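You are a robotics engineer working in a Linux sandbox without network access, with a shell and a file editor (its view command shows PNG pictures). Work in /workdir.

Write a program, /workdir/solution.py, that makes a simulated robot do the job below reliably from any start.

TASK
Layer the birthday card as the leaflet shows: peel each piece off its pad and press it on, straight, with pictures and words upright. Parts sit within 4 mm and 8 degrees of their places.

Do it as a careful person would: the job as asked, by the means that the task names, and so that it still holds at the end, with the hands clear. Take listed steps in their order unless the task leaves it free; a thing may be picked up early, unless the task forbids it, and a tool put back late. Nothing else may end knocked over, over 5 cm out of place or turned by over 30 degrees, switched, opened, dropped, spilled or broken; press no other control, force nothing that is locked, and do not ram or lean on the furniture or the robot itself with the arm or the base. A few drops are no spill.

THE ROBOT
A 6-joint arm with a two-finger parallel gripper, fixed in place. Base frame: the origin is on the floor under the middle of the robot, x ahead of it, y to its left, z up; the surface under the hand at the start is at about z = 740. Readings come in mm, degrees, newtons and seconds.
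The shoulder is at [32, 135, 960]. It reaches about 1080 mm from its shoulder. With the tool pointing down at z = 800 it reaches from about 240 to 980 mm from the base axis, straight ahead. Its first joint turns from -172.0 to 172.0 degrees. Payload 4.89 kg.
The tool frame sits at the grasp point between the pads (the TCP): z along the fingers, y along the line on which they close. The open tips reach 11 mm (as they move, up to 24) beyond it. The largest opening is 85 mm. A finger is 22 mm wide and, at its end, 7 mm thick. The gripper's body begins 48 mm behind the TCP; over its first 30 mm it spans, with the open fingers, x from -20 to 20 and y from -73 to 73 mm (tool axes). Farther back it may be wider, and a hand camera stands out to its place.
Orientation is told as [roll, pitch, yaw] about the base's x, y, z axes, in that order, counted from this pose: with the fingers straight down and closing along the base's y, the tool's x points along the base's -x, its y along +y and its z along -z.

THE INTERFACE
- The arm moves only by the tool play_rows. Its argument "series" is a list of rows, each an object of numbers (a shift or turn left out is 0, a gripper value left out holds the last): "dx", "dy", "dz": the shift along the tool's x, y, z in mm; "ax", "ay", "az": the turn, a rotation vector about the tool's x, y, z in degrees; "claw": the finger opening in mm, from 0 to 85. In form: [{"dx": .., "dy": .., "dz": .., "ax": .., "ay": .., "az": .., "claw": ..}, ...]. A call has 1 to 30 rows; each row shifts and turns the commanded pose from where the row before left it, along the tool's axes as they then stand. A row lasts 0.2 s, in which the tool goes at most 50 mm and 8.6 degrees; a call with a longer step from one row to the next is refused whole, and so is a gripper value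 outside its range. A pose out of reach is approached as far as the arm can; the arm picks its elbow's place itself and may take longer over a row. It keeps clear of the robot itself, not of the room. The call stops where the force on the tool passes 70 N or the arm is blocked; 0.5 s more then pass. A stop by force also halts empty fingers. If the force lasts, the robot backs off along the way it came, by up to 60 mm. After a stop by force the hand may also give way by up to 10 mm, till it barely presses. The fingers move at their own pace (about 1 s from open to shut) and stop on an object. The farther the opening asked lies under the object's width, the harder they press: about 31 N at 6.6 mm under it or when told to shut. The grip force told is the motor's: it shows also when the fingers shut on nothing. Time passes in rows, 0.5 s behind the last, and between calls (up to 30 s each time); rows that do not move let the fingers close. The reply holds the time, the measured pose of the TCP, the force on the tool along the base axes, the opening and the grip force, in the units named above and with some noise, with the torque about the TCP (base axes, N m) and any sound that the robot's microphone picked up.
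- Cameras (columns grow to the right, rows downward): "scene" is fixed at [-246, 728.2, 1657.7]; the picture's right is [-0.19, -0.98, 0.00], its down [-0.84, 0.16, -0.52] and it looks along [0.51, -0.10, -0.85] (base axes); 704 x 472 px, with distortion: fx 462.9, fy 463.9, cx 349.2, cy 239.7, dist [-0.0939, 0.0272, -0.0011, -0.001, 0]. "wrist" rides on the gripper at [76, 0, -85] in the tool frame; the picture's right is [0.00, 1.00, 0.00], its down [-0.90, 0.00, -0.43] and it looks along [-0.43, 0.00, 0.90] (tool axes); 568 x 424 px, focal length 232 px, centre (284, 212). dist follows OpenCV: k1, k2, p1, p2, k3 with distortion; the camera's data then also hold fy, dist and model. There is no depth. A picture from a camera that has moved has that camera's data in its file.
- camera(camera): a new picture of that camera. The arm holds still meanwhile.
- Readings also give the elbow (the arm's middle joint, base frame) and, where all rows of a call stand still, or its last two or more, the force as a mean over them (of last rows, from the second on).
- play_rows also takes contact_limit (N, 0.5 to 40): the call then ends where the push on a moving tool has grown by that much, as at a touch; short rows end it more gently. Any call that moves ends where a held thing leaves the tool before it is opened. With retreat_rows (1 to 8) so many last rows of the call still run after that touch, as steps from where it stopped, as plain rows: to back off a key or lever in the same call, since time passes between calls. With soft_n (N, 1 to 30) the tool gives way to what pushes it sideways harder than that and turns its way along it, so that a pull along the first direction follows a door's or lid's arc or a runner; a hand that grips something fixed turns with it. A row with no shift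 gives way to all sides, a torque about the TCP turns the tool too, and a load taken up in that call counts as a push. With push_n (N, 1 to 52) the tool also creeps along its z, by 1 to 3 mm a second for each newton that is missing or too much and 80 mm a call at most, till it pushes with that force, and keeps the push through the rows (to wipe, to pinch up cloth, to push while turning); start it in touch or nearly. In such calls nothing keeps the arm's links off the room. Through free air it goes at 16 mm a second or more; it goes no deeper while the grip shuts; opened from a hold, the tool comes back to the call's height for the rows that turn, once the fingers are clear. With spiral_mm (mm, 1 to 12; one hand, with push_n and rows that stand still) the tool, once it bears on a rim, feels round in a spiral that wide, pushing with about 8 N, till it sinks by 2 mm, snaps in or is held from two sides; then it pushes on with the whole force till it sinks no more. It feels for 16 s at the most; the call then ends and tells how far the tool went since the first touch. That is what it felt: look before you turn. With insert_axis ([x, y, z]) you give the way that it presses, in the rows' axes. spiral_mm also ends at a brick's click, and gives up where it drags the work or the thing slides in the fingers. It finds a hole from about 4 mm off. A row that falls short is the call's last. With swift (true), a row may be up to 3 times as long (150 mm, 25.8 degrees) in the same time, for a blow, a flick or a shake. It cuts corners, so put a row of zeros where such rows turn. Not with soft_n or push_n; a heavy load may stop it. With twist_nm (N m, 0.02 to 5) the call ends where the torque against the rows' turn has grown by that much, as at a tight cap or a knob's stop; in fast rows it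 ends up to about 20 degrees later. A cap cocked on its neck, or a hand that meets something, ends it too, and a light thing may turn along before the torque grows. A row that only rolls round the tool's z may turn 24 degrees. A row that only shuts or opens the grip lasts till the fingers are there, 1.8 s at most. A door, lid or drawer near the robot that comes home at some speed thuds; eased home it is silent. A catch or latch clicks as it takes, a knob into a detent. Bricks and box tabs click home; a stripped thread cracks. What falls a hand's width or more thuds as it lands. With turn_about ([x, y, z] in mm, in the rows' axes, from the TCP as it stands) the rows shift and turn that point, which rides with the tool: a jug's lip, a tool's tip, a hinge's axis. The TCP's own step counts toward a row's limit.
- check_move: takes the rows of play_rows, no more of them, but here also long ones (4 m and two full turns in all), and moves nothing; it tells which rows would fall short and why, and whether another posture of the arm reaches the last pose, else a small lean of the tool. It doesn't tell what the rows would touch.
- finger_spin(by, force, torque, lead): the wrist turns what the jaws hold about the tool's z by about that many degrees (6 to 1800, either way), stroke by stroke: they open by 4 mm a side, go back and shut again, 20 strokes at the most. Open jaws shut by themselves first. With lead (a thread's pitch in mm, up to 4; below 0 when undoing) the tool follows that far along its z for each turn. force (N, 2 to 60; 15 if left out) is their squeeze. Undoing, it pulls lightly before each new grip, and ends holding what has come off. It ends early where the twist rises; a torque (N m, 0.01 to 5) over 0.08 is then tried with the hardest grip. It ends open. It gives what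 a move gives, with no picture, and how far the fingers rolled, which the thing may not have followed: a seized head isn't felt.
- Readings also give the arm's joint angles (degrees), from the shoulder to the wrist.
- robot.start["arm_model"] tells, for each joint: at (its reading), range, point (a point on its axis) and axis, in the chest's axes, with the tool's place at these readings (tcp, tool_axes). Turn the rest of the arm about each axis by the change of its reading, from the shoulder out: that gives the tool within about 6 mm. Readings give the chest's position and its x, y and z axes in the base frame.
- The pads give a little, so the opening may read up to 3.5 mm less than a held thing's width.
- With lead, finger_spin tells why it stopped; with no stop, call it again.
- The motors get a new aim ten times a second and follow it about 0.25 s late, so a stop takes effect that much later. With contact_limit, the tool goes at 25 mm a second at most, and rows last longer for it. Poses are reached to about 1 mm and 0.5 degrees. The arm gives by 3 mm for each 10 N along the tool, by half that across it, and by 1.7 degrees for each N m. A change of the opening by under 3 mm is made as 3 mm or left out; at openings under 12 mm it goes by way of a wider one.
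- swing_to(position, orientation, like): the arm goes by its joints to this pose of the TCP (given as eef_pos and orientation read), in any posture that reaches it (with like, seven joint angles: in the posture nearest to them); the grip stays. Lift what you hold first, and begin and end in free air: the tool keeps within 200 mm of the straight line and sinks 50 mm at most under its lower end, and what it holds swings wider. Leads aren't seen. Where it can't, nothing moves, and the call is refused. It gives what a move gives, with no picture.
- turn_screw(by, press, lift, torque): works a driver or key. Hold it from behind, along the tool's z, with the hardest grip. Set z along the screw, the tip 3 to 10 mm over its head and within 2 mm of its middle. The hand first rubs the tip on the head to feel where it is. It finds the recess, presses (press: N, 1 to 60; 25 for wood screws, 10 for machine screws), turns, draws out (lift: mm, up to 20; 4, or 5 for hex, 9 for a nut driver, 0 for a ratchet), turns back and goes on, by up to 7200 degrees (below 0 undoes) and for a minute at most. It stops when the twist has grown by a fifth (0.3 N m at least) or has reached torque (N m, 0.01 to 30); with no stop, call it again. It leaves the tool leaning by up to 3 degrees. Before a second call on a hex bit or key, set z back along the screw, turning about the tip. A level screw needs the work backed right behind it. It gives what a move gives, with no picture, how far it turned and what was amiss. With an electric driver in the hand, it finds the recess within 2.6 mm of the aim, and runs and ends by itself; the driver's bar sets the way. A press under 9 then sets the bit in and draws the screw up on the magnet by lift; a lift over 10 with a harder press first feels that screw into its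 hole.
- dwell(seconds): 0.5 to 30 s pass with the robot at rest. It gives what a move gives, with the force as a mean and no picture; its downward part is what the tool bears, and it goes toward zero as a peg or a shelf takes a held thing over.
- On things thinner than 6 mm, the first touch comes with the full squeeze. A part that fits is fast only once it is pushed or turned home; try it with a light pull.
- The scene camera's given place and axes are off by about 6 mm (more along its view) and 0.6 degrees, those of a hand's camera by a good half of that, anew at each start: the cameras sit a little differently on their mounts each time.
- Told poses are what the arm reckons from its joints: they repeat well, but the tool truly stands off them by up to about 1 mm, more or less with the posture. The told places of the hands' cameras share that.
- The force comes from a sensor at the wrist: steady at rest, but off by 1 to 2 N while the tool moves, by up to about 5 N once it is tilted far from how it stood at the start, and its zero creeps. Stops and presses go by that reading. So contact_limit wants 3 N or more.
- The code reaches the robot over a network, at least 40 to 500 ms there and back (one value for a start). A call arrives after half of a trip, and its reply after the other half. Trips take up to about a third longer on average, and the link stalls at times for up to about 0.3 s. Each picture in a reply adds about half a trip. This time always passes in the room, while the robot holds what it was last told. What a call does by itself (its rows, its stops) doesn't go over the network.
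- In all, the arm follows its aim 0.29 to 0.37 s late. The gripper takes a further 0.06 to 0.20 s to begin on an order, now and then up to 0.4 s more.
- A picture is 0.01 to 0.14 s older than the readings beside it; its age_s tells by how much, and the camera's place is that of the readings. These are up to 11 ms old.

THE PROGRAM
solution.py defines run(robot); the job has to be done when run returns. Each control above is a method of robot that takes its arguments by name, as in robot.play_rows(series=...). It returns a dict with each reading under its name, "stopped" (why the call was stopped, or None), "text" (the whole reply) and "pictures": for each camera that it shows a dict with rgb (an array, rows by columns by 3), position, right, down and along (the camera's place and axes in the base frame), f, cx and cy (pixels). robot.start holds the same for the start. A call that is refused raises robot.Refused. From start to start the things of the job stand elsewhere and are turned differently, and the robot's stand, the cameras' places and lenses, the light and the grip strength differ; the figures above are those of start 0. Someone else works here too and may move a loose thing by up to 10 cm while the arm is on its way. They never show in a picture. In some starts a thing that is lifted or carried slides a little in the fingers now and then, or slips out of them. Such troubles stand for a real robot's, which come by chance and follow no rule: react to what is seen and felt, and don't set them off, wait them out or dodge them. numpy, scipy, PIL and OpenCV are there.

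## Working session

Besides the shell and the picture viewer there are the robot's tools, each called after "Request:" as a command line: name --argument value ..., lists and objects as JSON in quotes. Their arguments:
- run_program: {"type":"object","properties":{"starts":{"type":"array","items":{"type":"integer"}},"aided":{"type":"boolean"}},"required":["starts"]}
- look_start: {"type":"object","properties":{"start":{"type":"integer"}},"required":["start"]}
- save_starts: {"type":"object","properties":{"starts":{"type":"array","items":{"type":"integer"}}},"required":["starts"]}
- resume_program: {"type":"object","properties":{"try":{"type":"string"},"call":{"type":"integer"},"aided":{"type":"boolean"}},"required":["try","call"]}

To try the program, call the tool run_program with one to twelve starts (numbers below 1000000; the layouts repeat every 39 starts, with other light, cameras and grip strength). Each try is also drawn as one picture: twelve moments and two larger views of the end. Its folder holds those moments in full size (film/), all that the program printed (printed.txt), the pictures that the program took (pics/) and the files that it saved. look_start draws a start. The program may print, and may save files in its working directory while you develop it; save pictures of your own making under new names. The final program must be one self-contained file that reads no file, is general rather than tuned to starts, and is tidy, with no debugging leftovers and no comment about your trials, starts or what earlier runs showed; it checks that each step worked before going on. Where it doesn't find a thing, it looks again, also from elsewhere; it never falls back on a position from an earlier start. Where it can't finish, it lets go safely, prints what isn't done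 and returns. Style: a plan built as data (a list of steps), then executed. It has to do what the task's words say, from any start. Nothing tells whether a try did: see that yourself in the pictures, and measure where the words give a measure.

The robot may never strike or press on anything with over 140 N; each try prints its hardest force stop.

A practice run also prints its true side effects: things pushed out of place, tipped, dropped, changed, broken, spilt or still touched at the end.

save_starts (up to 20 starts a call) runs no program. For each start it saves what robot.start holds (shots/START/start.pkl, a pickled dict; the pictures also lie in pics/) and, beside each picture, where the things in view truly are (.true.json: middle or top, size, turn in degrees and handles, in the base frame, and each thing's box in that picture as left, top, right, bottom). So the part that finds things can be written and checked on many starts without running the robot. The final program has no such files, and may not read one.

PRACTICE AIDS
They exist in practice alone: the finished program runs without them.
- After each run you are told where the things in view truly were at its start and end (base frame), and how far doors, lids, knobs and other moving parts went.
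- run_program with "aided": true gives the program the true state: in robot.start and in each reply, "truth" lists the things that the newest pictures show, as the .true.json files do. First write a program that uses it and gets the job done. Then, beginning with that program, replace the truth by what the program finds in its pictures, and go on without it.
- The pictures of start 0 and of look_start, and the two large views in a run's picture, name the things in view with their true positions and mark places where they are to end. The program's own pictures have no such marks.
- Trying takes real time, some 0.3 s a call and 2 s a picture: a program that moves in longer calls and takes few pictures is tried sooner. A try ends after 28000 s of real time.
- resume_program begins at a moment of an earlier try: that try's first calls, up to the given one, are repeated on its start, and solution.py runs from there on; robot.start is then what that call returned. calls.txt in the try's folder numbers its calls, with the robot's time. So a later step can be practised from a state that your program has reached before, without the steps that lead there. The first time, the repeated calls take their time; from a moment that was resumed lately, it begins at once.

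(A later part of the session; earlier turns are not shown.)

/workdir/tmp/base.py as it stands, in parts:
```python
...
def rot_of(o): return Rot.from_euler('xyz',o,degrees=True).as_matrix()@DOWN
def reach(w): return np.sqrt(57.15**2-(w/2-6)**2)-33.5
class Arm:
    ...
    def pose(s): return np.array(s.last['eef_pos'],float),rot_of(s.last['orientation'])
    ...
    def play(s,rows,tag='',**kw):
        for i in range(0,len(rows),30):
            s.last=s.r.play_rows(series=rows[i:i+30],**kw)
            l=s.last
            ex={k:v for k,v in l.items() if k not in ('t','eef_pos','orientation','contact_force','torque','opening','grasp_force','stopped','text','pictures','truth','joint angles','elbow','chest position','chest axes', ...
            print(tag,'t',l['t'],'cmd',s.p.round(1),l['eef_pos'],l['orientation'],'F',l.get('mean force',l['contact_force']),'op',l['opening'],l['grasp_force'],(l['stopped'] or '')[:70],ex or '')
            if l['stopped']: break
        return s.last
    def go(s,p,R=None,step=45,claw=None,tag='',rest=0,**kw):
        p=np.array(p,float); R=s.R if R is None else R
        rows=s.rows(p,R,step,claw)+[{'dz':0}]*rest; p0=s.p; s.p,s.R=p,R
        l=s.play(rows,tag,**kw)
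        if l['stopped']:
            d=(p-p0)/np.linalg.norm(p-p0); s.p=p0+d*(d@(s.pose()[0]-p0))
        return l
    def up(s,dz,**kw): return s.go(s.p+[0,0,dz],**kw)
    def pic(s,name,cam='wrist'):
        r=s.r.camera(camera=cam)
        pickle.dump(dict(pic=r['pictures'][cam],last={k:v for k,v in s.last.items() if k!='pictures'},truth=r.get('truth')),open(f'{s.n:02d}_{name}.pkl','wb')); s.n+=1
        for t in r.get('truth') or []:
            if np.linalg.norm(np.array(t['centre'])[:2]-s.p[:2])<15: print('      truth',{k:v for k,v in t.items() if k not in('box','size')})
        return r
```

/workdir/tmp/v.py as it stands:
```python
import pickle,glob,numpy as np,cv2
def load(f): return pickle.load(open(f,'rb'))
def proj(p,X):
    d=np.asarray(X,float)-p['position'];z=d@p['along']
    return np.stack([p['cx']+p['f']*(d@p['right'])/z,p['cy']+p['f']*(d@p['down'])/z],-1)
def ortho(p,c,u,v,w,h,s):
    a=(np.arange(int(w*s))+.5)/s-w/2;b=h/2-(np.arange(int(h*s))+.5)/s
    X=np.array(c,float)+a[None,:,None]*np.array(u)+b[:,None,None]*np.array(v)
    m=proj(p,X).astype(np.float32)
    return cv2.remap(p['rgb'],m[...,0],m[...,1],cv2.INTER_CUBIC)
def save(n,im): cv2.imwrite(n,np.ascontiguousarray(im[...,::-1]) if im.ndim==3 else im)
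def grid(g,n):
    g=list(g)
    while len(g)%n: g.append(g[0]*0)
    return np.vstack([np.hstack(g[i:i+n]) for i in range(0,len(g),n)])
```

```bash
cd /workdir; cat $(ls -d runs/*|tail -1)/printed.txt
```

```text
 t 3.2 cmd [575. 180. 900.] [574.9, 181.0, 900.6] [0.1, 0.1, -90.1] F [-1.2, 0.4, -0.3] op 85.2 0.1  
===== 0
 t 5.0 cmd [560. 355. 810.] [559.9, 355.6, 810.5] [0.1, -0.2, -90.0] F [-1.4, 0.7, 0.5] op 66.5 0.0  
down t 7.0 cmd [560. 355. 784.] [560.1, 355.5, 784.8] [0.1, 0.0, -90.0] F [-0.36, 0.37, 0.6] op 66.5 0.1  
 t 8.2 cmd [560. 355. 784.] [560.1, 355.5, 784.8] [0.1, 0.0, -90.0] F [-0.46, 0.37, 0.68] op 59.2 0.1  
grip t 9.5 cmd [560. 355. 784.] [560.0, 355.5, 784.9] [0.0, 0.0, -90.0] F [-0.41, 0.46, 0.74] op 55.9 19.9  
      truth {'name': 'floral mat', 'centre': [560.0, 355.0, 766.0], 'yaw': -90.0, 'tilt': 0, 'foot_top_z': [764.0, 768.0]}
peel t 11.0 cmd [560. 355. 785.] [560.0, 355.4, 784.9] [0.0, 0.0, -90.0] F [-0.46, 0.58, 0.7] op 55.9 20.4  
peel t 12.4 cmd [560. 355. 786.] [560.2, 355.6, 786.4] [0.0, 0.0, -90.0] F [-0.6, 0.37, 0.26] op 55.9 20.4  
peel t 13.8 cmd [560. 355. 787.] [559.8, 355.6, 787.3] [0.0, 0.0, -90.0] F [-0.64, 0.64, 0.41] op 55.9 20.2  
peel t 15.1 cmd [560. 355. 788.] [559.9, 355.7, 788.6] [0.0, 0.0, -90.0] F [-0.6, 0.57, 0.29] op 55.9 20.3  
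peel t 16.5 cmd [560. 355. 789.] [560.1, 355.5, 789.7] [0.0, 0.0, -90.0] F [-0.34, 0.5, 0.6] op 55.9 20.2  
peel t 17.9 cmd [560. 355. 790.] [560.0, 355.8, 790.4] [0.0, 0.0, -90.0] F [-0.22, 0.4, 0.59] op 55.9 20.1  
lift t 19.7 cmd [560. 355. 800.] [560.1, 355.6, 800.7] [0.0, 0.0, -90.0] F [0.1, 0.5, 0.3] op 55.9 20.0  
      truth {'name': 'floral mat', 'centre': [560.0, 355.0, 782.0], 'yaw': -90.0, 'tilt': 0, 'foot_top_z': [780.0, 784.0]}
carry t 22.6 cmd [587. 124. 800.] [587.5, 124.3, 800.4] [0.0, 0.0, -90.0] F [-0.9, 0.9, 0.1] op 55.9 19.9  
hover t 24.2 cmd [587. 124. 786.] [587.5, 124.6, 786.7] [0.0, 0.0, -90.0] F [-0.4, 0.52, 0.64] op 55.9 19.9  
      truth {'name': 'floral mat', 'centre': [588.0, 124.0, 768.0], 'yaw': -90.0, 'tilt': 0, 'foot_top_z': [766.0, 770.0]}
touch t 26.5 cmd [587. 124. 776.] [587.2, 124.5, 781.9] [0.0, 0.0, -90.0] F [0.3, 0.5, 0.9] op 55.9 20.1 stopped in row 8: the force on the tool changed by as much as was aske {'stopped in row 8': "the force on the tool changed by as much as was asked; the commanded pose now lies on the row's line, as far along as the tool got"}
      truth {'name': 'floral mat', 'centre': [587.0, 124.0, 763.0], 'yaw': -90.0, 'tilt': 0, 'foot_top_z': [761.0, 765.0]}
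press 0 t 28.2 cmd [587.  124.  781.9] [587.3, 124.5, 781.8] [0.0, 0.0, -90.0] F [-0.22, 0.37, 0.81] op 55.9 19.6  
   pull t 29.8 cmd [587.  124.  783.9] [587.4, 124.6, 783.7] [0.0, 0.0, -90.0] F [-0.03, 0.16, 0.32] op 55.9 19.6  
press 1.5 t 32.0 cmd [587.  124.  780.4] [587.3, 124.7, 781.6] [0.0, 0.0, -90.0] F [-0.66, 0.06, 4.35] op 55.9 20.8  
   pull t 33.7 cmd [587.  124.  783.9] [587.2, 124.6, 783.8] [0.0, 0.0, -90.0] F [0.31, 0.16, 0.35] op 55.9 19.6  
press 3 t 36.1 cmd [587.  124.  778.9] [587.3, 124.5, 781.7] [0.0, 0.0, -90.0] F [-1.6, 0.31, 7.99] op 55.9 19.4  
   pull t 38.1 cmd [587.  124.  783.9] [587.1, 124.7, 783.7] [0.0, 0.0, -90.0] F [0.12, 0.42, -0.27] op 55.9 19.7  
press 5 t 40.9 cmd [587.  124.  776.9] [587.3, 124.5, 781.7] [0.0, 0.0, -90.0] F [-2.96, 0.33, 12.6] op 55.9 20.4  
   pull t 43.0 cmd [587.  124.  783.9] [587.2, 124.5, 784.0] [0.0, 0.0, -90.0] F [-0.13, 0.63, 0.13] op 55.9 19.8  
press 8 t 46.4 cmd [587.  124.  773.9] [587.1, 124.7, 781.2] [0.0, 0.0, -90.0] F [-4.18, 0.37, 18.39] op 55.9 20.5  
   pull t 48.8 cmd [587.  124.  783.9] [587.3, 124.4, 783.7] [0.0, 0.0, -90.0] F [0.12, 0.69, 0.29] op 55.9 20.3  
 t 49.9 cmd [587.  124.  781.9] [587.1, 124.3, 781.7] [0.0, 0.0, -90.0] F [0.1, 0.9, 0.1] op 55.9 20.4  
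open t 51.8 cmd [587.  124.  781.9] [587.1, 124.3, 781.7] [0.0, 0.0, -90.0] F [0.34, 0.31, 0.42] op 63.9 0.1  
 t 52.8 cmd [587.  124.  806.9] [587.2, 124.3, 807.0] [0.1, 0.0, -90.0] F [-0.2, 0.4, 0.3] op 63.9 0.1  
      truth {'name': 'floral mat', 'centre': [587.0, 124.0, 763.0], 'yaw': -90.0, 'tilt': 0, 'foot_top_z': [761.0, 765.0]}
===== 1
 t 55.1 cmd [560. 437. 810.] [560.4, 437.9, 809.9] [0.0, -0.2, -90.0] F [-0.3, 0.3, 0.7] op 67.2 0.1  
down t 57.0 cmd [560. 437. 784.] [559.9, 437.7, 784.1] [0.0, 0.0, -90.0] F [-0.04, 0.73, 0.38] op 67.2 0.1  
 t 58.2 cmd [560. 437. 784.] [559.9, 437.7, 784.1] [0.0, 0.0, -90.0] F [-0.12, 0.76, 0.39] op 59.2 0.0  
grip t 59.4 cmd [560. 437. 784.] [560.0, 437.7, 784.3] [0.1, 0.0, -90.0] F [-0.06, 0.75, 0.49] op 55.9 20.0  
      truth {'name': 'floral mat', 'centre': [560.0, 437.0, 766.0], 'yaw': -90.0, 'tilt': 0, 'foot_top_z': [764.0, 768.0]}
lift t 61.9 cmd [560. 437. 800.] [559.9, 437.9, 800.0] [0.1, 0.0, -90.0] F [-0.8, 0.9, 0.0] op 55.9 20.3  
      truth {'name': 'floral mat', 'centre': [560.0, 437.0, 782.0], 'yaw': -90.0, 'tilt': 0, 'foot_top_z': [780.0, 784.0]}
carry t 64.6 cmd [587. 180. 800.] [582.0, 231.3, 799.7] [0.1, 0.4, -90.0] F [-0.3, 0.1, 0.2] op 53.2 0.1 stopped in row 9: the held thing left the tool; the commanded pose is  {'stopped in row 9': 'the held thing left the tool; the commanded pose is now the measured one'}
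hover t 67.1 cmd [587. 180. 786.] [587.8, 181.0, 785.8] [0.1, 0.3, -90.0] F [0.03, 0.47, 0.81] op 53.2 0.1  
      truth {'name': 'penciled card blank', 'centre': [575.0, 180.0, 760.0], 'yaw': -90.0, 'tilt': 0, 'foot_top_z': [759.0, 761.0]}
touch t 69.5 cmd [587. 180. 776.] [587.8, 180.9, 780.8] [0.0, 0.2, -90.0] F [0.1, 0.7, 1.3] op 53.2 0.5 stopped in row 8: the force on the tool changed by as much as was aske {'stopped in row 8': "the force on the tool changed by as much as was asked; the commanded pose now lies on the row's line, as far along as the tool got"}
      truth {'name': 'penciled card blank', 'centre': [575.0, 180.0, 760.0], 'yaw': -90.0, 'tilt': 0, 'foot_top_z': [759.0, 761.0]}
press 0 t 71.2 cmd [587.  180.  780.8] [587.9, 180.9, 780.8] [0.1, 0.2, -90.0] F [-0.12, 0.93, 1.29] op 53.2 0.0  
   pull t 72.8 cmd [587.  180.  782.8] [587.7, 181.0, 782.9] [0.1, 0.3, -90.0] F [-0.07, 0.7, 0.79] op 53.2 0.1  
press 1.5 t 75.0 cmd [587.  180.  779.3] [587.9, 181.0, 780.5] [0.0, 0.2, -90.0] F [-0.67, 0.8, 4.97] op 53.6 1.2  
   pull t 76.8 cmd [587.  180.  782.8] [588.0, 180.8, 782.9] [0.1, 0.3, -90.0] F [-0.05, 0.76, 0.46] op 53.2 0.1  
press 3 t 79.3 cmd [587.  180.  777.8] [588.2, 180.9, 780.5] [0.0, 0.2, -90.0] F [-1.76, 0.57, 7.9] op 53.6 1.5  
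   pull t 81.2 cmd [587.  180.  782.8] [588.1, 181.0, 782.7] [0.1, 0.3, -90.0] F [-0.26, 0.28, 0.33] op 53.2 0.0  
press 5 t 84.0 cmd [587.  180.  775.8] [588.5, 181.0, 780.2] [0.0, 0.2, -90.0] F [-1.98, 0.38, 12.63] op 54.1 3.1  
   pull t 86.2 cmd [587.  180.  782.8] [588.0, 180.7, 783.0] [0.1, 0.3, -90.0] F [0.17, 0.76, 0.36] op 53.2 0.1  
press 8 t 90.2 cmd [587.  180.  772.8] [588.2, 180.5, 780.1] [0.5, 0.3, -90.0] F [-2.42, 0.36, 17.57] op 52.9 4.7  
   pull t 91.9 cmd [587.  180.  782.8] [587.7, 180.2, 782.4] [0.4, 0.3, -90.0] F [-0.7, 0.67, 0.22] op 54.1 0.1 stopped in row 7: the held thing left the tool; the commanded pose is  {'stopped in row 7': 'the held thing left the tool; the commanded pose is now the measured one'}
 t 93.0 cmd [587.  180.  780.8] [587.8, 180.2, 780.9] [0.4, 0.3, -90.0] F [-0.4, 0.8, 0.6] op 54.1 0.0  
open t 94.2 cmd [587.  180.  780.8] [587.8, 180.2, 780.9] [0.3, 0.3, -90.0] F [-0.45, 0.52, 0.26] op 63.9 0.2  
 t 95.2 cmd [587.  180.  805.8] [587.7, 180.3, 805.7] [0.4, 0.3, -90.0] F [-0.5, 0.4, 0.2] op 63.9 0.1  
      truth {'name': 'penciled card blank', 'centre': [575.0, 180.0, 760.0], 'yaw': -90.0, 'tilt': 0, 'foot_top_z': [759.0, 761.0]}
===== 2
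 t 97.1 cmd [660.  355.  811.5] [659.9, 355.7, 812.5] [0.3, 0.1, -90.0] F [-0.3, 0.1, -0.1] op 58.0 0.1  
down t 99.1 cmd [660.  355.  785.5] [660.1, 355.5, 786.6] [0.4, 0.3, -90.0] F [-0.15, 0.4, 0.33] op 58.0 0.0  
 t 100.2 cmd [660.  355.  785.5] [660.1, 355.5, 786.7] [0.4, 0.3, -90.0] F [-0.16, 0.45, 0.46] op 51.2 0.0  
grip t 101.6 cmd [660.  355.  785.5] [660.1, 355.5, 786.6] [0.4, 0.3, -90.0] F [-0.5, 0.53, 0.82] op 45.2 0.1  
lift t 104.1 cmd [660.  355.  801.5] [660.1, 355.6, 802.8] [0.4, 0.3, -90.0] F [-0.2, 0.4, 0.5] op 45.2 0.1  
carry t 107.1 cmd [587.  124.  801.5] [587.4, 124.1, 800.9] [0.4, 0.4, -90.0] F [0.2, 0.7, 0.7] op 45.2 0.0  
hover t 108.7 cmd [587.  124.  791.5] [587.6, 124.1, 791.4] [0.4, 0.3, -90.0] F [-0.19, 0.68, 0.68] op 45.2 0.0  
      truth {'name': 'floral mat', 'centre': [587.0, 123.0, 763.0], 'yaw': -90.0, 'tilt': 0, 'foot_top_z': [761.0, 765.0]}
touch t 111.0 cmd [587.  124.  781.5] [587.7, 124.1, 786.5] [0.3, 0.3, -90.0] F [-0.2, 0.0, 1.5] op 45.2 0.2 stopped in row 8: the force on the tool changed by as much as was aske {'stopped in row 8': "the force on the tool changed by as much as was asked; the commanded pose now lies on the row's line, as far along as the tool got"}
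      truth {'name': 'floral mat', 'centre': [587.0, 123.0, 763.0], 'yaw': -90.0, 'tilt': 0, 'foot_top_z': [761.0, 765.0]}
press 6 t 113.8 cmd [587.  124.  780.5] [588.2, 124.1, 786.1] [0.0, 0.2, -90.0] F [-2.71, 0.78, 15.81] op 45.6 3.1  
   pull t 115.9 cmd [587.  124.  788.5] [587.9, 123.9, 788.2] [0.4, 0.3, -90.0] F [0.05, 0.28, 0.58] op 45.2 0.1  
 t 117.1 cmd [587.  124.  786.5] [587.9, 124.1, 786.4] [0.3, 0.3, -90.0] F [0.0, 0.4, 1.4] op 45.2 0.0  
open t 118.5 cmd [587.  124.  786.5] [587.9, 124.1, 786.4] [0.3, 0.3, -90.0] F [0.04, 0.35, 0.88] op 55.9 0.0  
 t 119.5 cmd [587.  124.  811.5] [587.6, 124.2, 811.1] [0.4, 0.3, -90.0] F [-0.6, 0.6, 0.6] op 55.9 0.1  
      truth {'name': 'floral mat', 'centre': [587.0, 123.0, 763.0], 'yaw': -90.0, 'tilt': 0, 'foot_top_z': [761.0, 765.0]}
```

```bash
cd /workdir/tmp; python3 -c "
from v import *
F=sorted(glob.glob('../runs/006_start30/*.pkl'))
for f in F:
    d=load(f);print(f[-14:],[(t['name'][:4],t['centre'],t['yaw'],t['tilt']) for t in d['truth'] if t['name'][:4] in('flor','dand')])
save('op.png',grid([load(F[i])['pic']['rgb'] for i in (0,2,4,6,7,9,10,11,12)],3))"
```

```text
30/00_grip.pkl [('flor', [560.0, 355.0, 766.0], -90.0, 0), ('dand', [660.0, 355.0, 766.0], -90.0, 0), ('flor', [560.0, 437.0, 766.0], -90.0, 0), ('dand', [660.0, 437.0, 766.0], -90.0, 0), ('flor', [560.0, 519.0, 766.0], -90.0, 0), ('dand', [660.0, 519.0, 766.0], -90.0, 0)]
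30/01_lift.pkl [('flor', [560.0, 355.0, 782.0], -90.0, 0), ('dand', [660.0, 355.0, 766.0], -90.0, 0), ('flor', [560.0, 437.0, 766.0], -90.0, 0), ('dand', [660.0, 437.0, 766.0], -90.0, 0), ('flor', [560.0, 519.0, 766.0], -90.0, 0), ('dand', [660.0, 519.0, 766.0], -90.0, 0)]
0/02_hover.pkl [('flor', [588.0, 124.0, 768.0], -90.0, 0), ('dand', [660.0, 355.0, 766.0], -90.0, 0), ('flor', [560.0, 437.0, 766.0], -90.0, 0), ('dand', [660.0, 437.0, 766.0], -90.0, 0), ('flor', [560.0, 519.0, 766.0], -90.0, 0), ('dand', [660.0, 519.0, 766.0], -90.0, 0)]
0/03_touch.pkl [('flor', [587.0, 124.0, 763.0], -90.0, 0), ('dand', [660.0, 355.0, 766.0], -90.0, 0), ('flor', [560.0, 437.0, 766.0], -90.0, 0), ('dand', [660.0, 437.0, 766.0], -90.0, 0), ('flor', [560.0, 519.0, 766.0], -90.0, 0), ('dand', [660.0, 519.0, 766.0], -90.0, 0)]
30/04_left.pkl [('flor', [587.0, 124.0, 763.0], -90.0, 0), ('dand', [660.0, 355.0, 766.0], -90.0, 0), ('flor', [560.0, 437.0, 766.0], -90.0, 0), ('dand', [660.0, 437.0, 766.0], -90.0, 0), ('flor', [560.0, 519.0, 766.0], -90.0, 0), ('dand', [660.0, 519.0, 766.0], -90.0, 0)]
30/05_grip.pkl [('flor', [587.0, 124.0, 763.0], -90.0, 0), ('dand', [660.0, 355.0, 766.0], -90.0, 0), ('flor', [560.0, 437.0, 766.0], -90.0, 0), ('dand', [660.0, 437.0, 766.0], -90.0, 0), ('flor', [560.0, 519.0, 766.0], -90.0, 0), ('dand', [660.0, 519.0, 766.0], -90.0, 0)]
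30/06_lift.pkl [('flor', [587.0, 124.0, 763.0], -90.0, 0), ('dand', [660.0, 355.0, 766.0], -90.0, 0), ('flor', [560.0, 437.0, 782.0], -90.0, 0), ('dand', [660.0, 437.0, 766.0], -90.0, 0), ('flor', [560.0, 519.0, 766.0], -90.0, 0), ('dand', [660.0, 519.0, 766.0], -90.0, 0)]
0/07_hover.pkl [('flor', [587.0, 124.0, 763.0], -90.0, 0), ('dand', [660.0, 355.0, 766.0], -90.0, 0), ('flor', [572.0, 325.0, 763.0], -90.0, 13), ('dand', [660.0, 437.0, 766.0], -90.0, 0), ('flor', [560.0, 519.0, 766.0], -90.0, 0), ('dand', [660.0, 519.0, 766.0], -90.0, 0)]
0/08_touch.pkl [('flor', [587.0, 124.0, 763.0], -90.0, 0), ('dand', [660.0, 355.0, 766.0], -90.0, 0), ('flor', [572.0, 325.0, 763.0], -90.0, 13), ('dand', [660.0, 437.0, 766.0], -90.0, 0), ('flor', [560.0, 519.0, 766.0], -90.0, 0), ('dand', [660.0, 519.0, 766.0], -90.0, 0)]
30/09_left.pkl [('flor', [587.0, 123.0, 763.0], -90.0, 0), ('dand', [660.0, 355.0, 766.0], -90.0, 0), ('flor', [572.0, 325.0, 763.0], -90.0, 13), ('dand', [660.0, 437.0, 766.0], -90.0, 0), ('flor', [560.0, 519.0, 766.0], -90.0, 0), ('dand', [660.0, 519.0, 766.0], -90.0, 0)]
30/10_grip.pkl [('flor', [587.0, 123.0, 763.0], -90.0, 0), ('dand', [678.0, 355.0, 779.0], -90.0, 88), ('flor', [572.0, 325.0, 763.0], -90.0, 13), ('dand', [660.0, 437.0, 766.0], -90.0, 0), ('flor', [560.0, 519.0, 766.0], -90.0, 0), ('dand', [660.0, 519.0, 766.0], -90.0, 0)]
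30/11_lift.pkl [('flor', [587.0, 123.0, 763.0], -90.0, 0), ('dand', [679.0, 355.0, 779.0], -90.0, 90), ('flor', [572.0, 325.0, 763.0], -90.0, 13), ('dand', [660.0, 437.0, 766.0], -90.0, 0), ('flor', [560.0, 519.0, 766.0], -90.0, 0), ('dand', [660.0, 519.0, 766.0], -90.0, 0)]
0/12_hover.pkl [('flor', [587.0, 123.0, 763.0], -90.0, 0), ('dand', [668.0, 355.0, 766.0], -89.0, 0), ('flor', [572.0, 325.0, 763.0], -90.0, 13), ('dand', [660.0, 437.0, 766.0], -90.0, 0), ('flor', [560.0, 519.0, 766.0], -90.0, 0), ('dand', [660.0, 519.0, 766.0], -90.0, 0)]
0/13_touch.pkl [('flor', [587.0, 123.0, 763.0], -90.0, 0), ('dand', [668.0, 355.0, 766.0], -89.0, 0), ('flor', [572.0, 325.0, 763.0], -90.0, 13), ('dand', [660.0, 437.0, 766.0], -90.0, 0), ('flor', [560.0, 519.0, 766.0], -90.0, 0), ('dand', [660.0, 519.0, 766.0], -90.0, 0)]
30/14_left.pkl [('flor', [587.0, 123.0, 763.0], -90.0, 0), ('dand', [668.0, 355.0, 766.0], -89.0, 0), ('flor', [572.0, 325.0, 763.0], -90.0, 13), ('dand', [660.0, 437.0, 766.0], -90.0, 0), ('flor', [560.0, 519.0, 766.0], -90.0, 0), ('dand', [660.0, 519.0, 766.0], -90.0, 0)]
```

View /workdir/tmp/op.png

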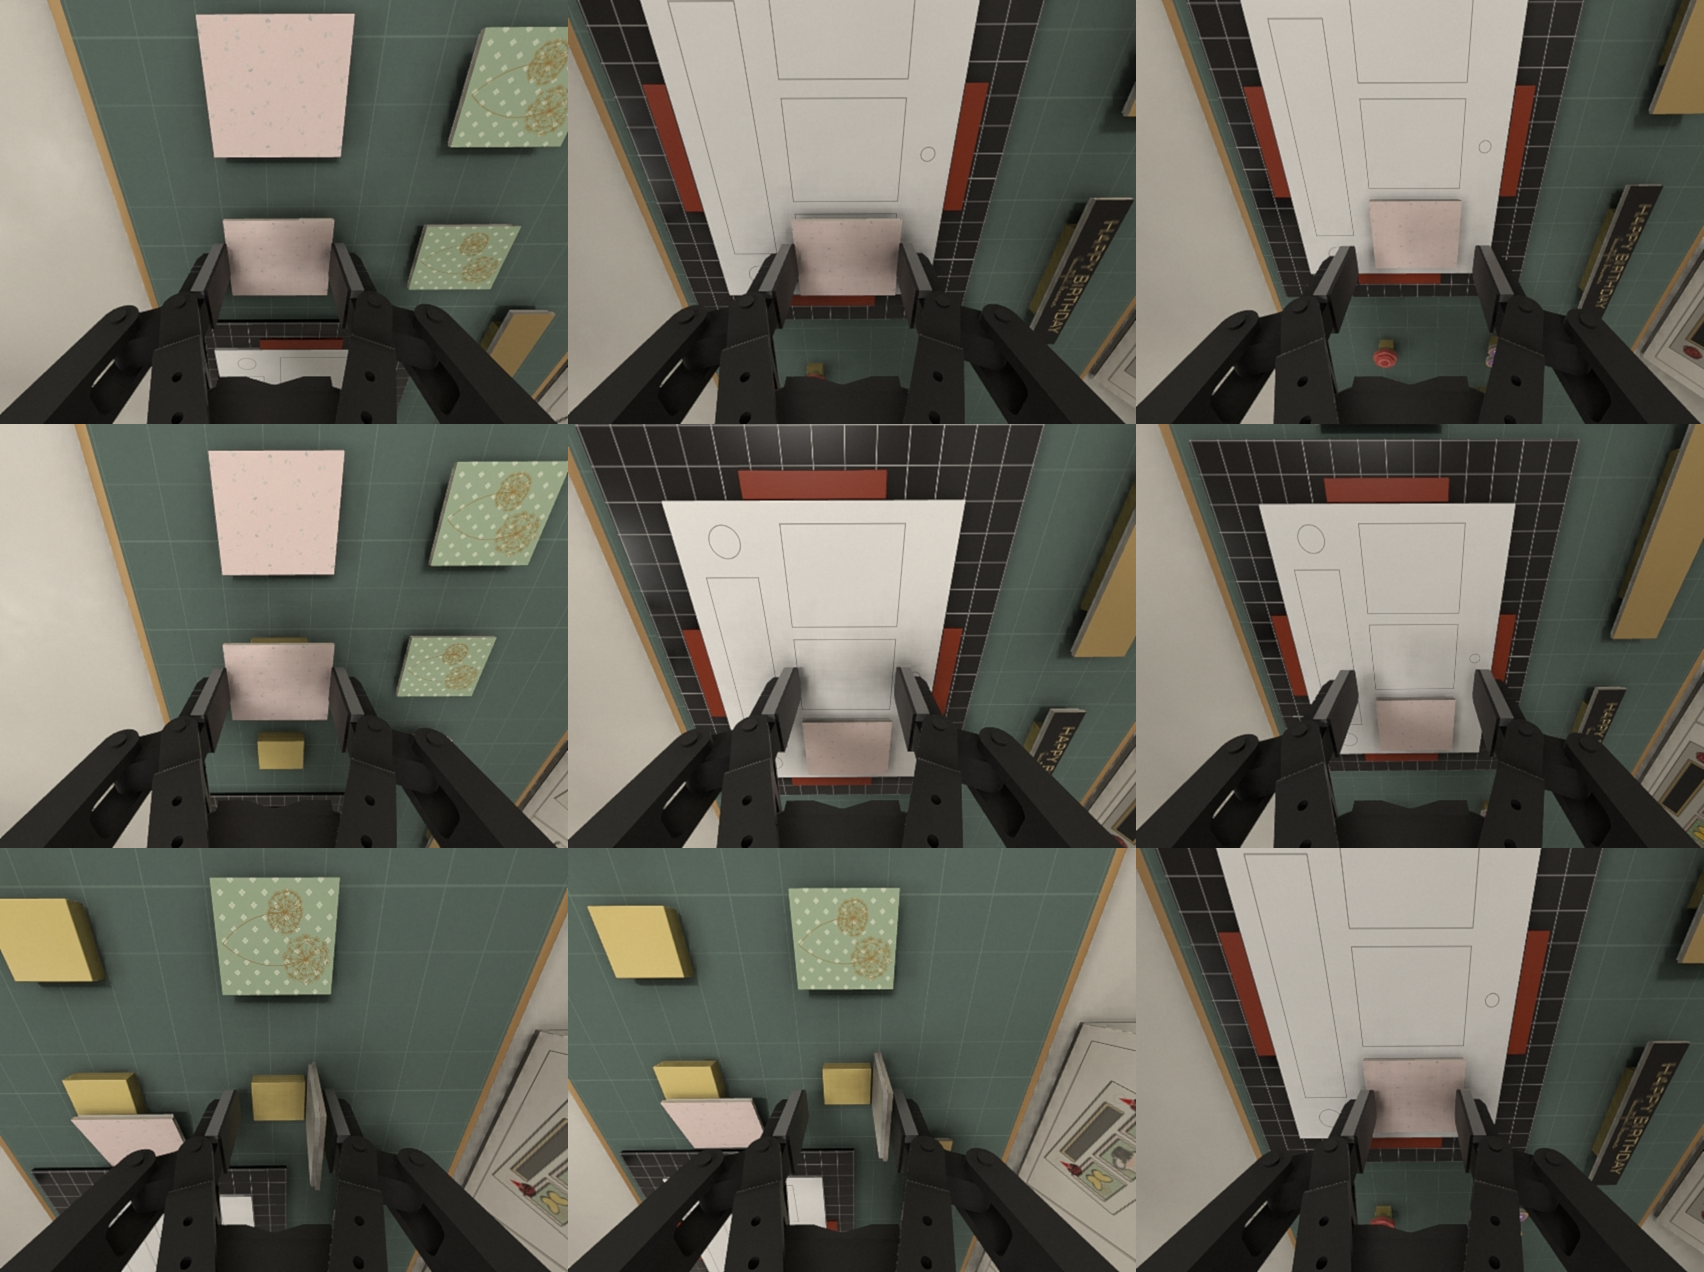

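View /workdir/runs/006_start30/film.png

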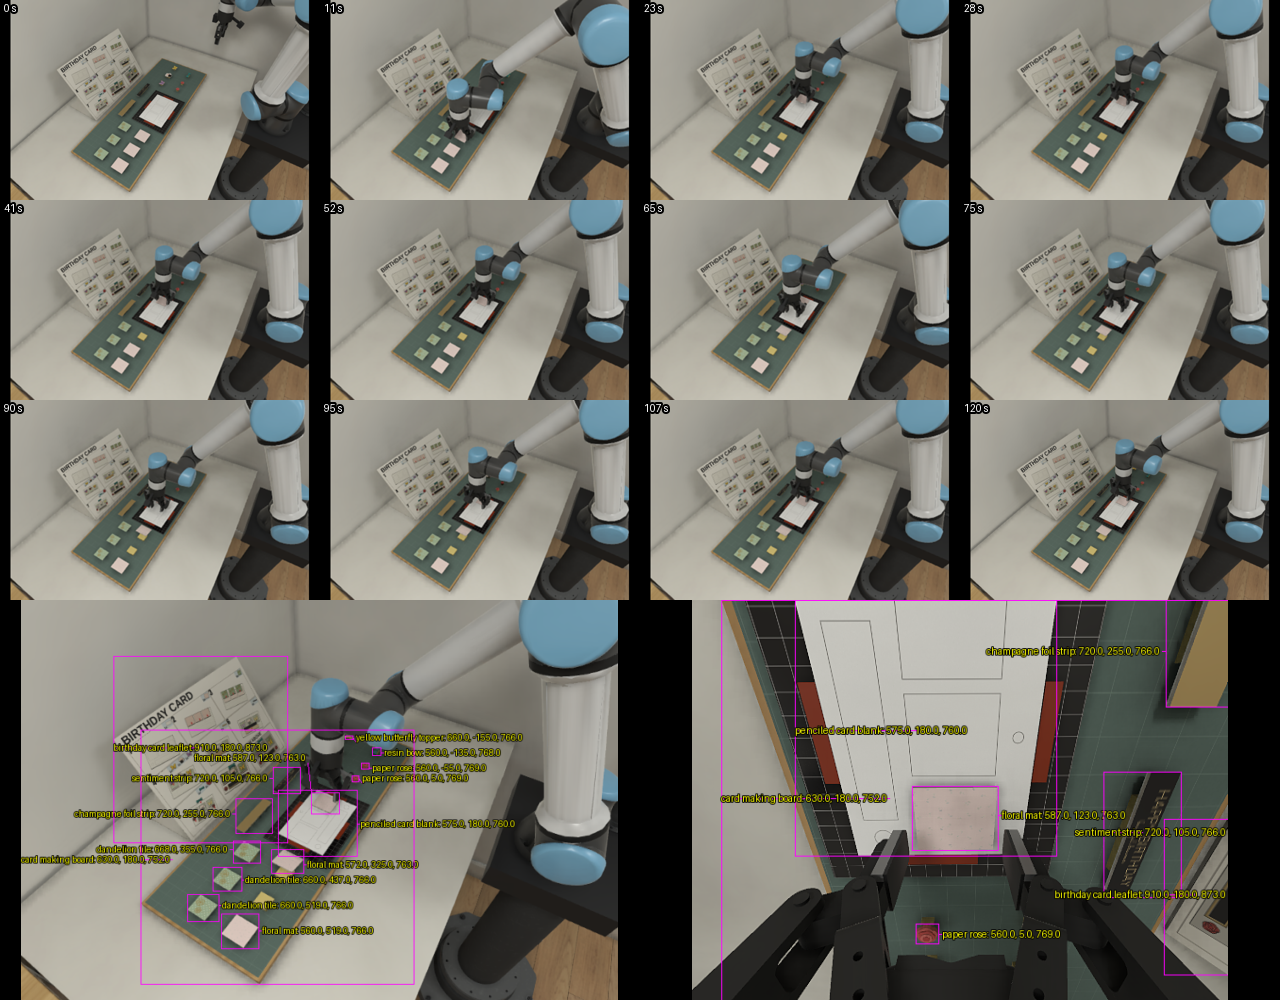

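```bash
cd /workdir
python3 - <<'E'
s=open('tmp/base.py').read()
s=s.replace("and 'joints allow' not in k}","and 'joints allow' not in k and 'stopped in' not in k}").replace("            print(tag,'t'","            if tag or l['stopped'] or ex: print(tag,'t'").replace("[:70]","[:45]")
s=s.replace("        if l['stopped']:\n            d=","        if l['stopped'] and 'measured one' in l['stopped']: s.p,s.R=s.pose()\n        elif l['stopped']:\n            d=")
s=s.replace("<15: print('      truth',{k:v for k,v in t.items() if k not in('box','size')})","<15 or 'blank' in t['name']: print('      truth',name,[v for k,v in t.items() if k not in('box','size')])")
open('tmp/base.py','w').write(s)
E
cat tmp/base.py > solution.py; cat >> solution.py <<'E'
def run(robot):
    a=Arm(robot)
    f=[t for t in robot.start['truth'] if 'foil' in t['name']][0]
    y=f['yaw']; u=np.array([np.cos(np.radians(y)),np.sin(np.radians(y)),0]); v=np.array([-u[1],u[0],0])
    c=np.array(f['centre'])+75*u-90*v; c[2]=0
    P=lambda a,b,z: c+a*u+b*v+[0,0,z]
    R=rot_of([0,0,y])
    a.go(P(0,-55,900),R)
    for k,(src,dst,w,z,ds) in enumerate([((-175,-70),(0,-43),56,761,(None,0,3,8,14)),((-175,30),(0,-43),48,765,(None,0,3,8,14)),((-257,-70),(-56,-70),56,761,(None,8))]):
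        print('=====',k)
        r=reach(w)
        a.go(P(*src,790+r),R,claw=w+10)
        a.go(P(*src,762+r),step=8,tag='down',rest=2)
        a.play([{'claw':w+3}]); a.play([{'claw':w-3}],tag='grip')
        a.go(P(*src,780+r),step=4); 
        a.go(P(*dst,780+r),step=25)
        a.go(P(*dst,z+5+r),step=8); a.pic('hover')
        a.up(-10,step=1,contact_limit=4,tag='touch')
        z0=a.p.copy()
        a.play([{'claw':w+8}],tag='open'); a.up(20); a.pic('left')
        for d in ds:
            if d is not None:
                a.play([{'claw':15}]); a.go(P(*dst,z+8+reach(15)),step=8); a.up(-10,step=.7,contact_limit=3,tag='touch top')
                a.up(-d,step=1,rest=5,tag='press %g'%d); a.go(z0+[0,0,20]); a.play([{'claw':w+8}])
            a.go(z0,step=4); a.play([{'claw':w+3}]); a.play([{'claw':w-3}],tag='regrip')
            a.up(3,step=1,rest=3,tag='pull'); a.pic('pulled')
            a.go(z0,step=1); a.play([{'claw':w+8}]); a.up(20)
        a.pic('end')
E
```

```text
(no output)
```

Request:
run_program --starts '[23]' --aided true

```text
start 23: the program ran to its end; ended at 266 s after 190 calls; force stops 0; side effects: none; picture: runs/007_start23/film.png
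truly, at the start (base frame, mm): floral mat middle [560.0, 405.0, 766.0], turned -90.0 degrees; dandelion tile middle [660.0, 405.0, 766.0], turned -90.0 degrees; floral mat middle [560.0, 487.0, 766.0], turned -90.0 degrees; dandelion tile middle [660.0, 487.0, 766.0], turned -90.0 degrees; floral mat middle [560.0, 569.0, 766.0], turned -90.0 degrees; dandelion tile middle [660.0, 569.0, 766.0], turned -90.0 degrees; mug topper middle [660.0, -25.0, 766.0], turned -90.0 degrees; purple butterfly topper middle [660.0, 55.0, 766.0], turned -90.0 degrees; yellow butterfly topper middle [660.0, -105.0, 766.0], turned -90.0 degrees; champagne foil strip middle [720.0, 305.0, 766.0], turned -90.0 degrees; sentiment strip middle [720.0, 155.0, 766.0], turned -90.0 degrees; paper rose middle [560.0, 55.0, 769.0], turned -90.0 degrees; paper rose middle [560.0, -5.0, 769.0], turned -90.0 degrees; resin bow middle [560.0, -85.0, 768.0], turned -90.0 degrees; penciled card blank middle [575.0, 230.0, 760.0], turned -90.0 degrees
truly, at the end (base frame, mm): floral mat middle [587.0, 230.0, 763.0], turned -90.0 degrees; dandelion tile middle [587.0, 230.0, 767.0], turned -90.0 degrees; floral mat middle [559.0, 287.0, 763.0], turned -90.0 degrees; dandelion tile middle [660.0, 487.0, 766.0], turned -90.0 degrees; floral mat middle [560.0, 569.0, 766.0], turned -90.0 degrees; dandelion tile middle [660.0, 569.0, 766.0], turned -90.0 degrees; mug topper middle [660.0, -25.0, 766.0], turned -90.0 degrees; purple butterfly topper middle [660.0, 55.0, 766.0], turned -90.0 degrees; champagne foil strip middle [720.0, 305.0, 766.0], turned -90.0 degrees; sentiment strip middle [720.0, 155.0, 766.0], turned -90.0 degrees; penciled card blank middle [575.0, 230.0, 760.0], turned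 -90.0 degrees; card making board middle [630.0, 230.0, 752.0], turned -90.0 degrees; birthday card leaflet middle [915.0, 246.0, 873.0], turned -92.0 degrees
69.0], -90.0, 0, [767.0, 771.0]]
      truth pulled ['penciled card blank', [575.0, 230.0, 760.0], -90.0, 0, [759.0, 761.0]]
      truth end ['floral mat', [587.0, 230.0, 763.0], -90.0, 0, [761.0, 765.0]]
      truth end ['dandelion tile', [586.0, 230.0, 767.0], -90.0, 0, [765.0, 769.0]]
      truth end ['penciled card blank', [575.0, 230.0, 760.0], -90.0, 0, [759.0, 761.0]]
===== 2
down t 223.5 cmd [560.  487.  781.2] [559.0, 486.7, 780.8] [-0.2, 0.1, -89.8] F [-0.17, -0.46, 0.34] op 66.4 0.1  
grip t 225.9 cmd [560.  487.  781.2] [559.2, 486.9, 781.6] [0.2, -0.1, -89.8] F [-0.07, -0.64, 1.87] op 56.1 17.6  
      truth hover ['floral mat', [559.0, 287.0, 769.0], -90.0, 0, [767.0, 771.0]]
      truth hover ['penciled card blank', [575.0, 230.0, 760.0], -90.0, 0, [759.0, 761.0]]
touch t 233.1 cmd [560.  286.  775.2] [559.6, 286.0, 781.4] [0.2, -0.2, -89.8] F [-0.1, -0.4, 1.1] op 56.1 16.7 stopped in row 6: the force on the tool chang 
open t 234.4 cmd [560.  286.  781.4] [559.6, 286.0, 781.3] [0.2, -0.2, -89.8] F [-0.24, -0.38, 0.9] op 64.0 0.0  
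      truth left ['floral mat', [559.0, 287.0, 763.0], -89.0, 0, [761.0, 765.0]]
      truth left ['penciled card blank', [575.0, 230.0, 760.0], -90.0, 0, [759.0, 761.0]]
regrip t 239.6 cmd [560.  286.  781.4] [559.3, 286.3, 781.4] [0.1, -0.2, -89.8] F [-0.25, -0.31, 0.91] op 56.1 17.2  
pull t 241.5 cmd [560.  286.  784.4] [559.1, 286.0, 784.5] [0.1, -0.2, -89.8] F [-0.02, -0.14, -0.08] op 56.1 17.1  
      truth pulled ['floral mat', [559.0, 287.0, 766.0], -90.0, 0, [764.0, 768.0]]
      truth pulled ['penciled card blank', [575.0, 230.0, 760.0], -90.0, 0, [759.0, 761.0]]
touch top t 250.1 cmd [560.  286.  782.6] [559.1, 286.3, 789.7] [0.1, -0.2, -89.8] F [-0.2, -0.6, 0.6] op 15.2 0.0 stopped in row 8: the force on the tool chang 
press 8 t 254.0 cmd [560.  286.  781.7] [560.6, 286.2, 789.3] [0.1, 0.0, -89.8] F [-3.05, -1.93, 18.75] op 15.2 0.0  
regrip t 260.5 cmd [560.  286.  781.4] [559.2, 286.2, 781.2] [0.1, 0.0, -89.8] F [-0.39, -0.11, 0.58] op 56.1 17.2  
pull t 262.4 cmd [560.  286.  784.4] [559.3, 286.0, 784.7] [0.1, 0.0, -89.8] F [-0.33, -0.28, 0.01] op 56.1 16.7  
      truth pulled ['floral mat', [559.0, 287.0, 766.0], -90.0, 0, [764.0, 768.0]]
      truth pulled ['penciled card blank', [575.0, 230.0, 760.0], -90.0, 0, [759.0, 761.0]]
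      truth end ['floral mat', [559.0, 287.0, 763.0], -90.0, 0, [761.0, 765.0]]
      truth end ['penciled card blank', [575.0, 230.0, 760.0], -90.0, 0, [759.0, 761.0]]
```

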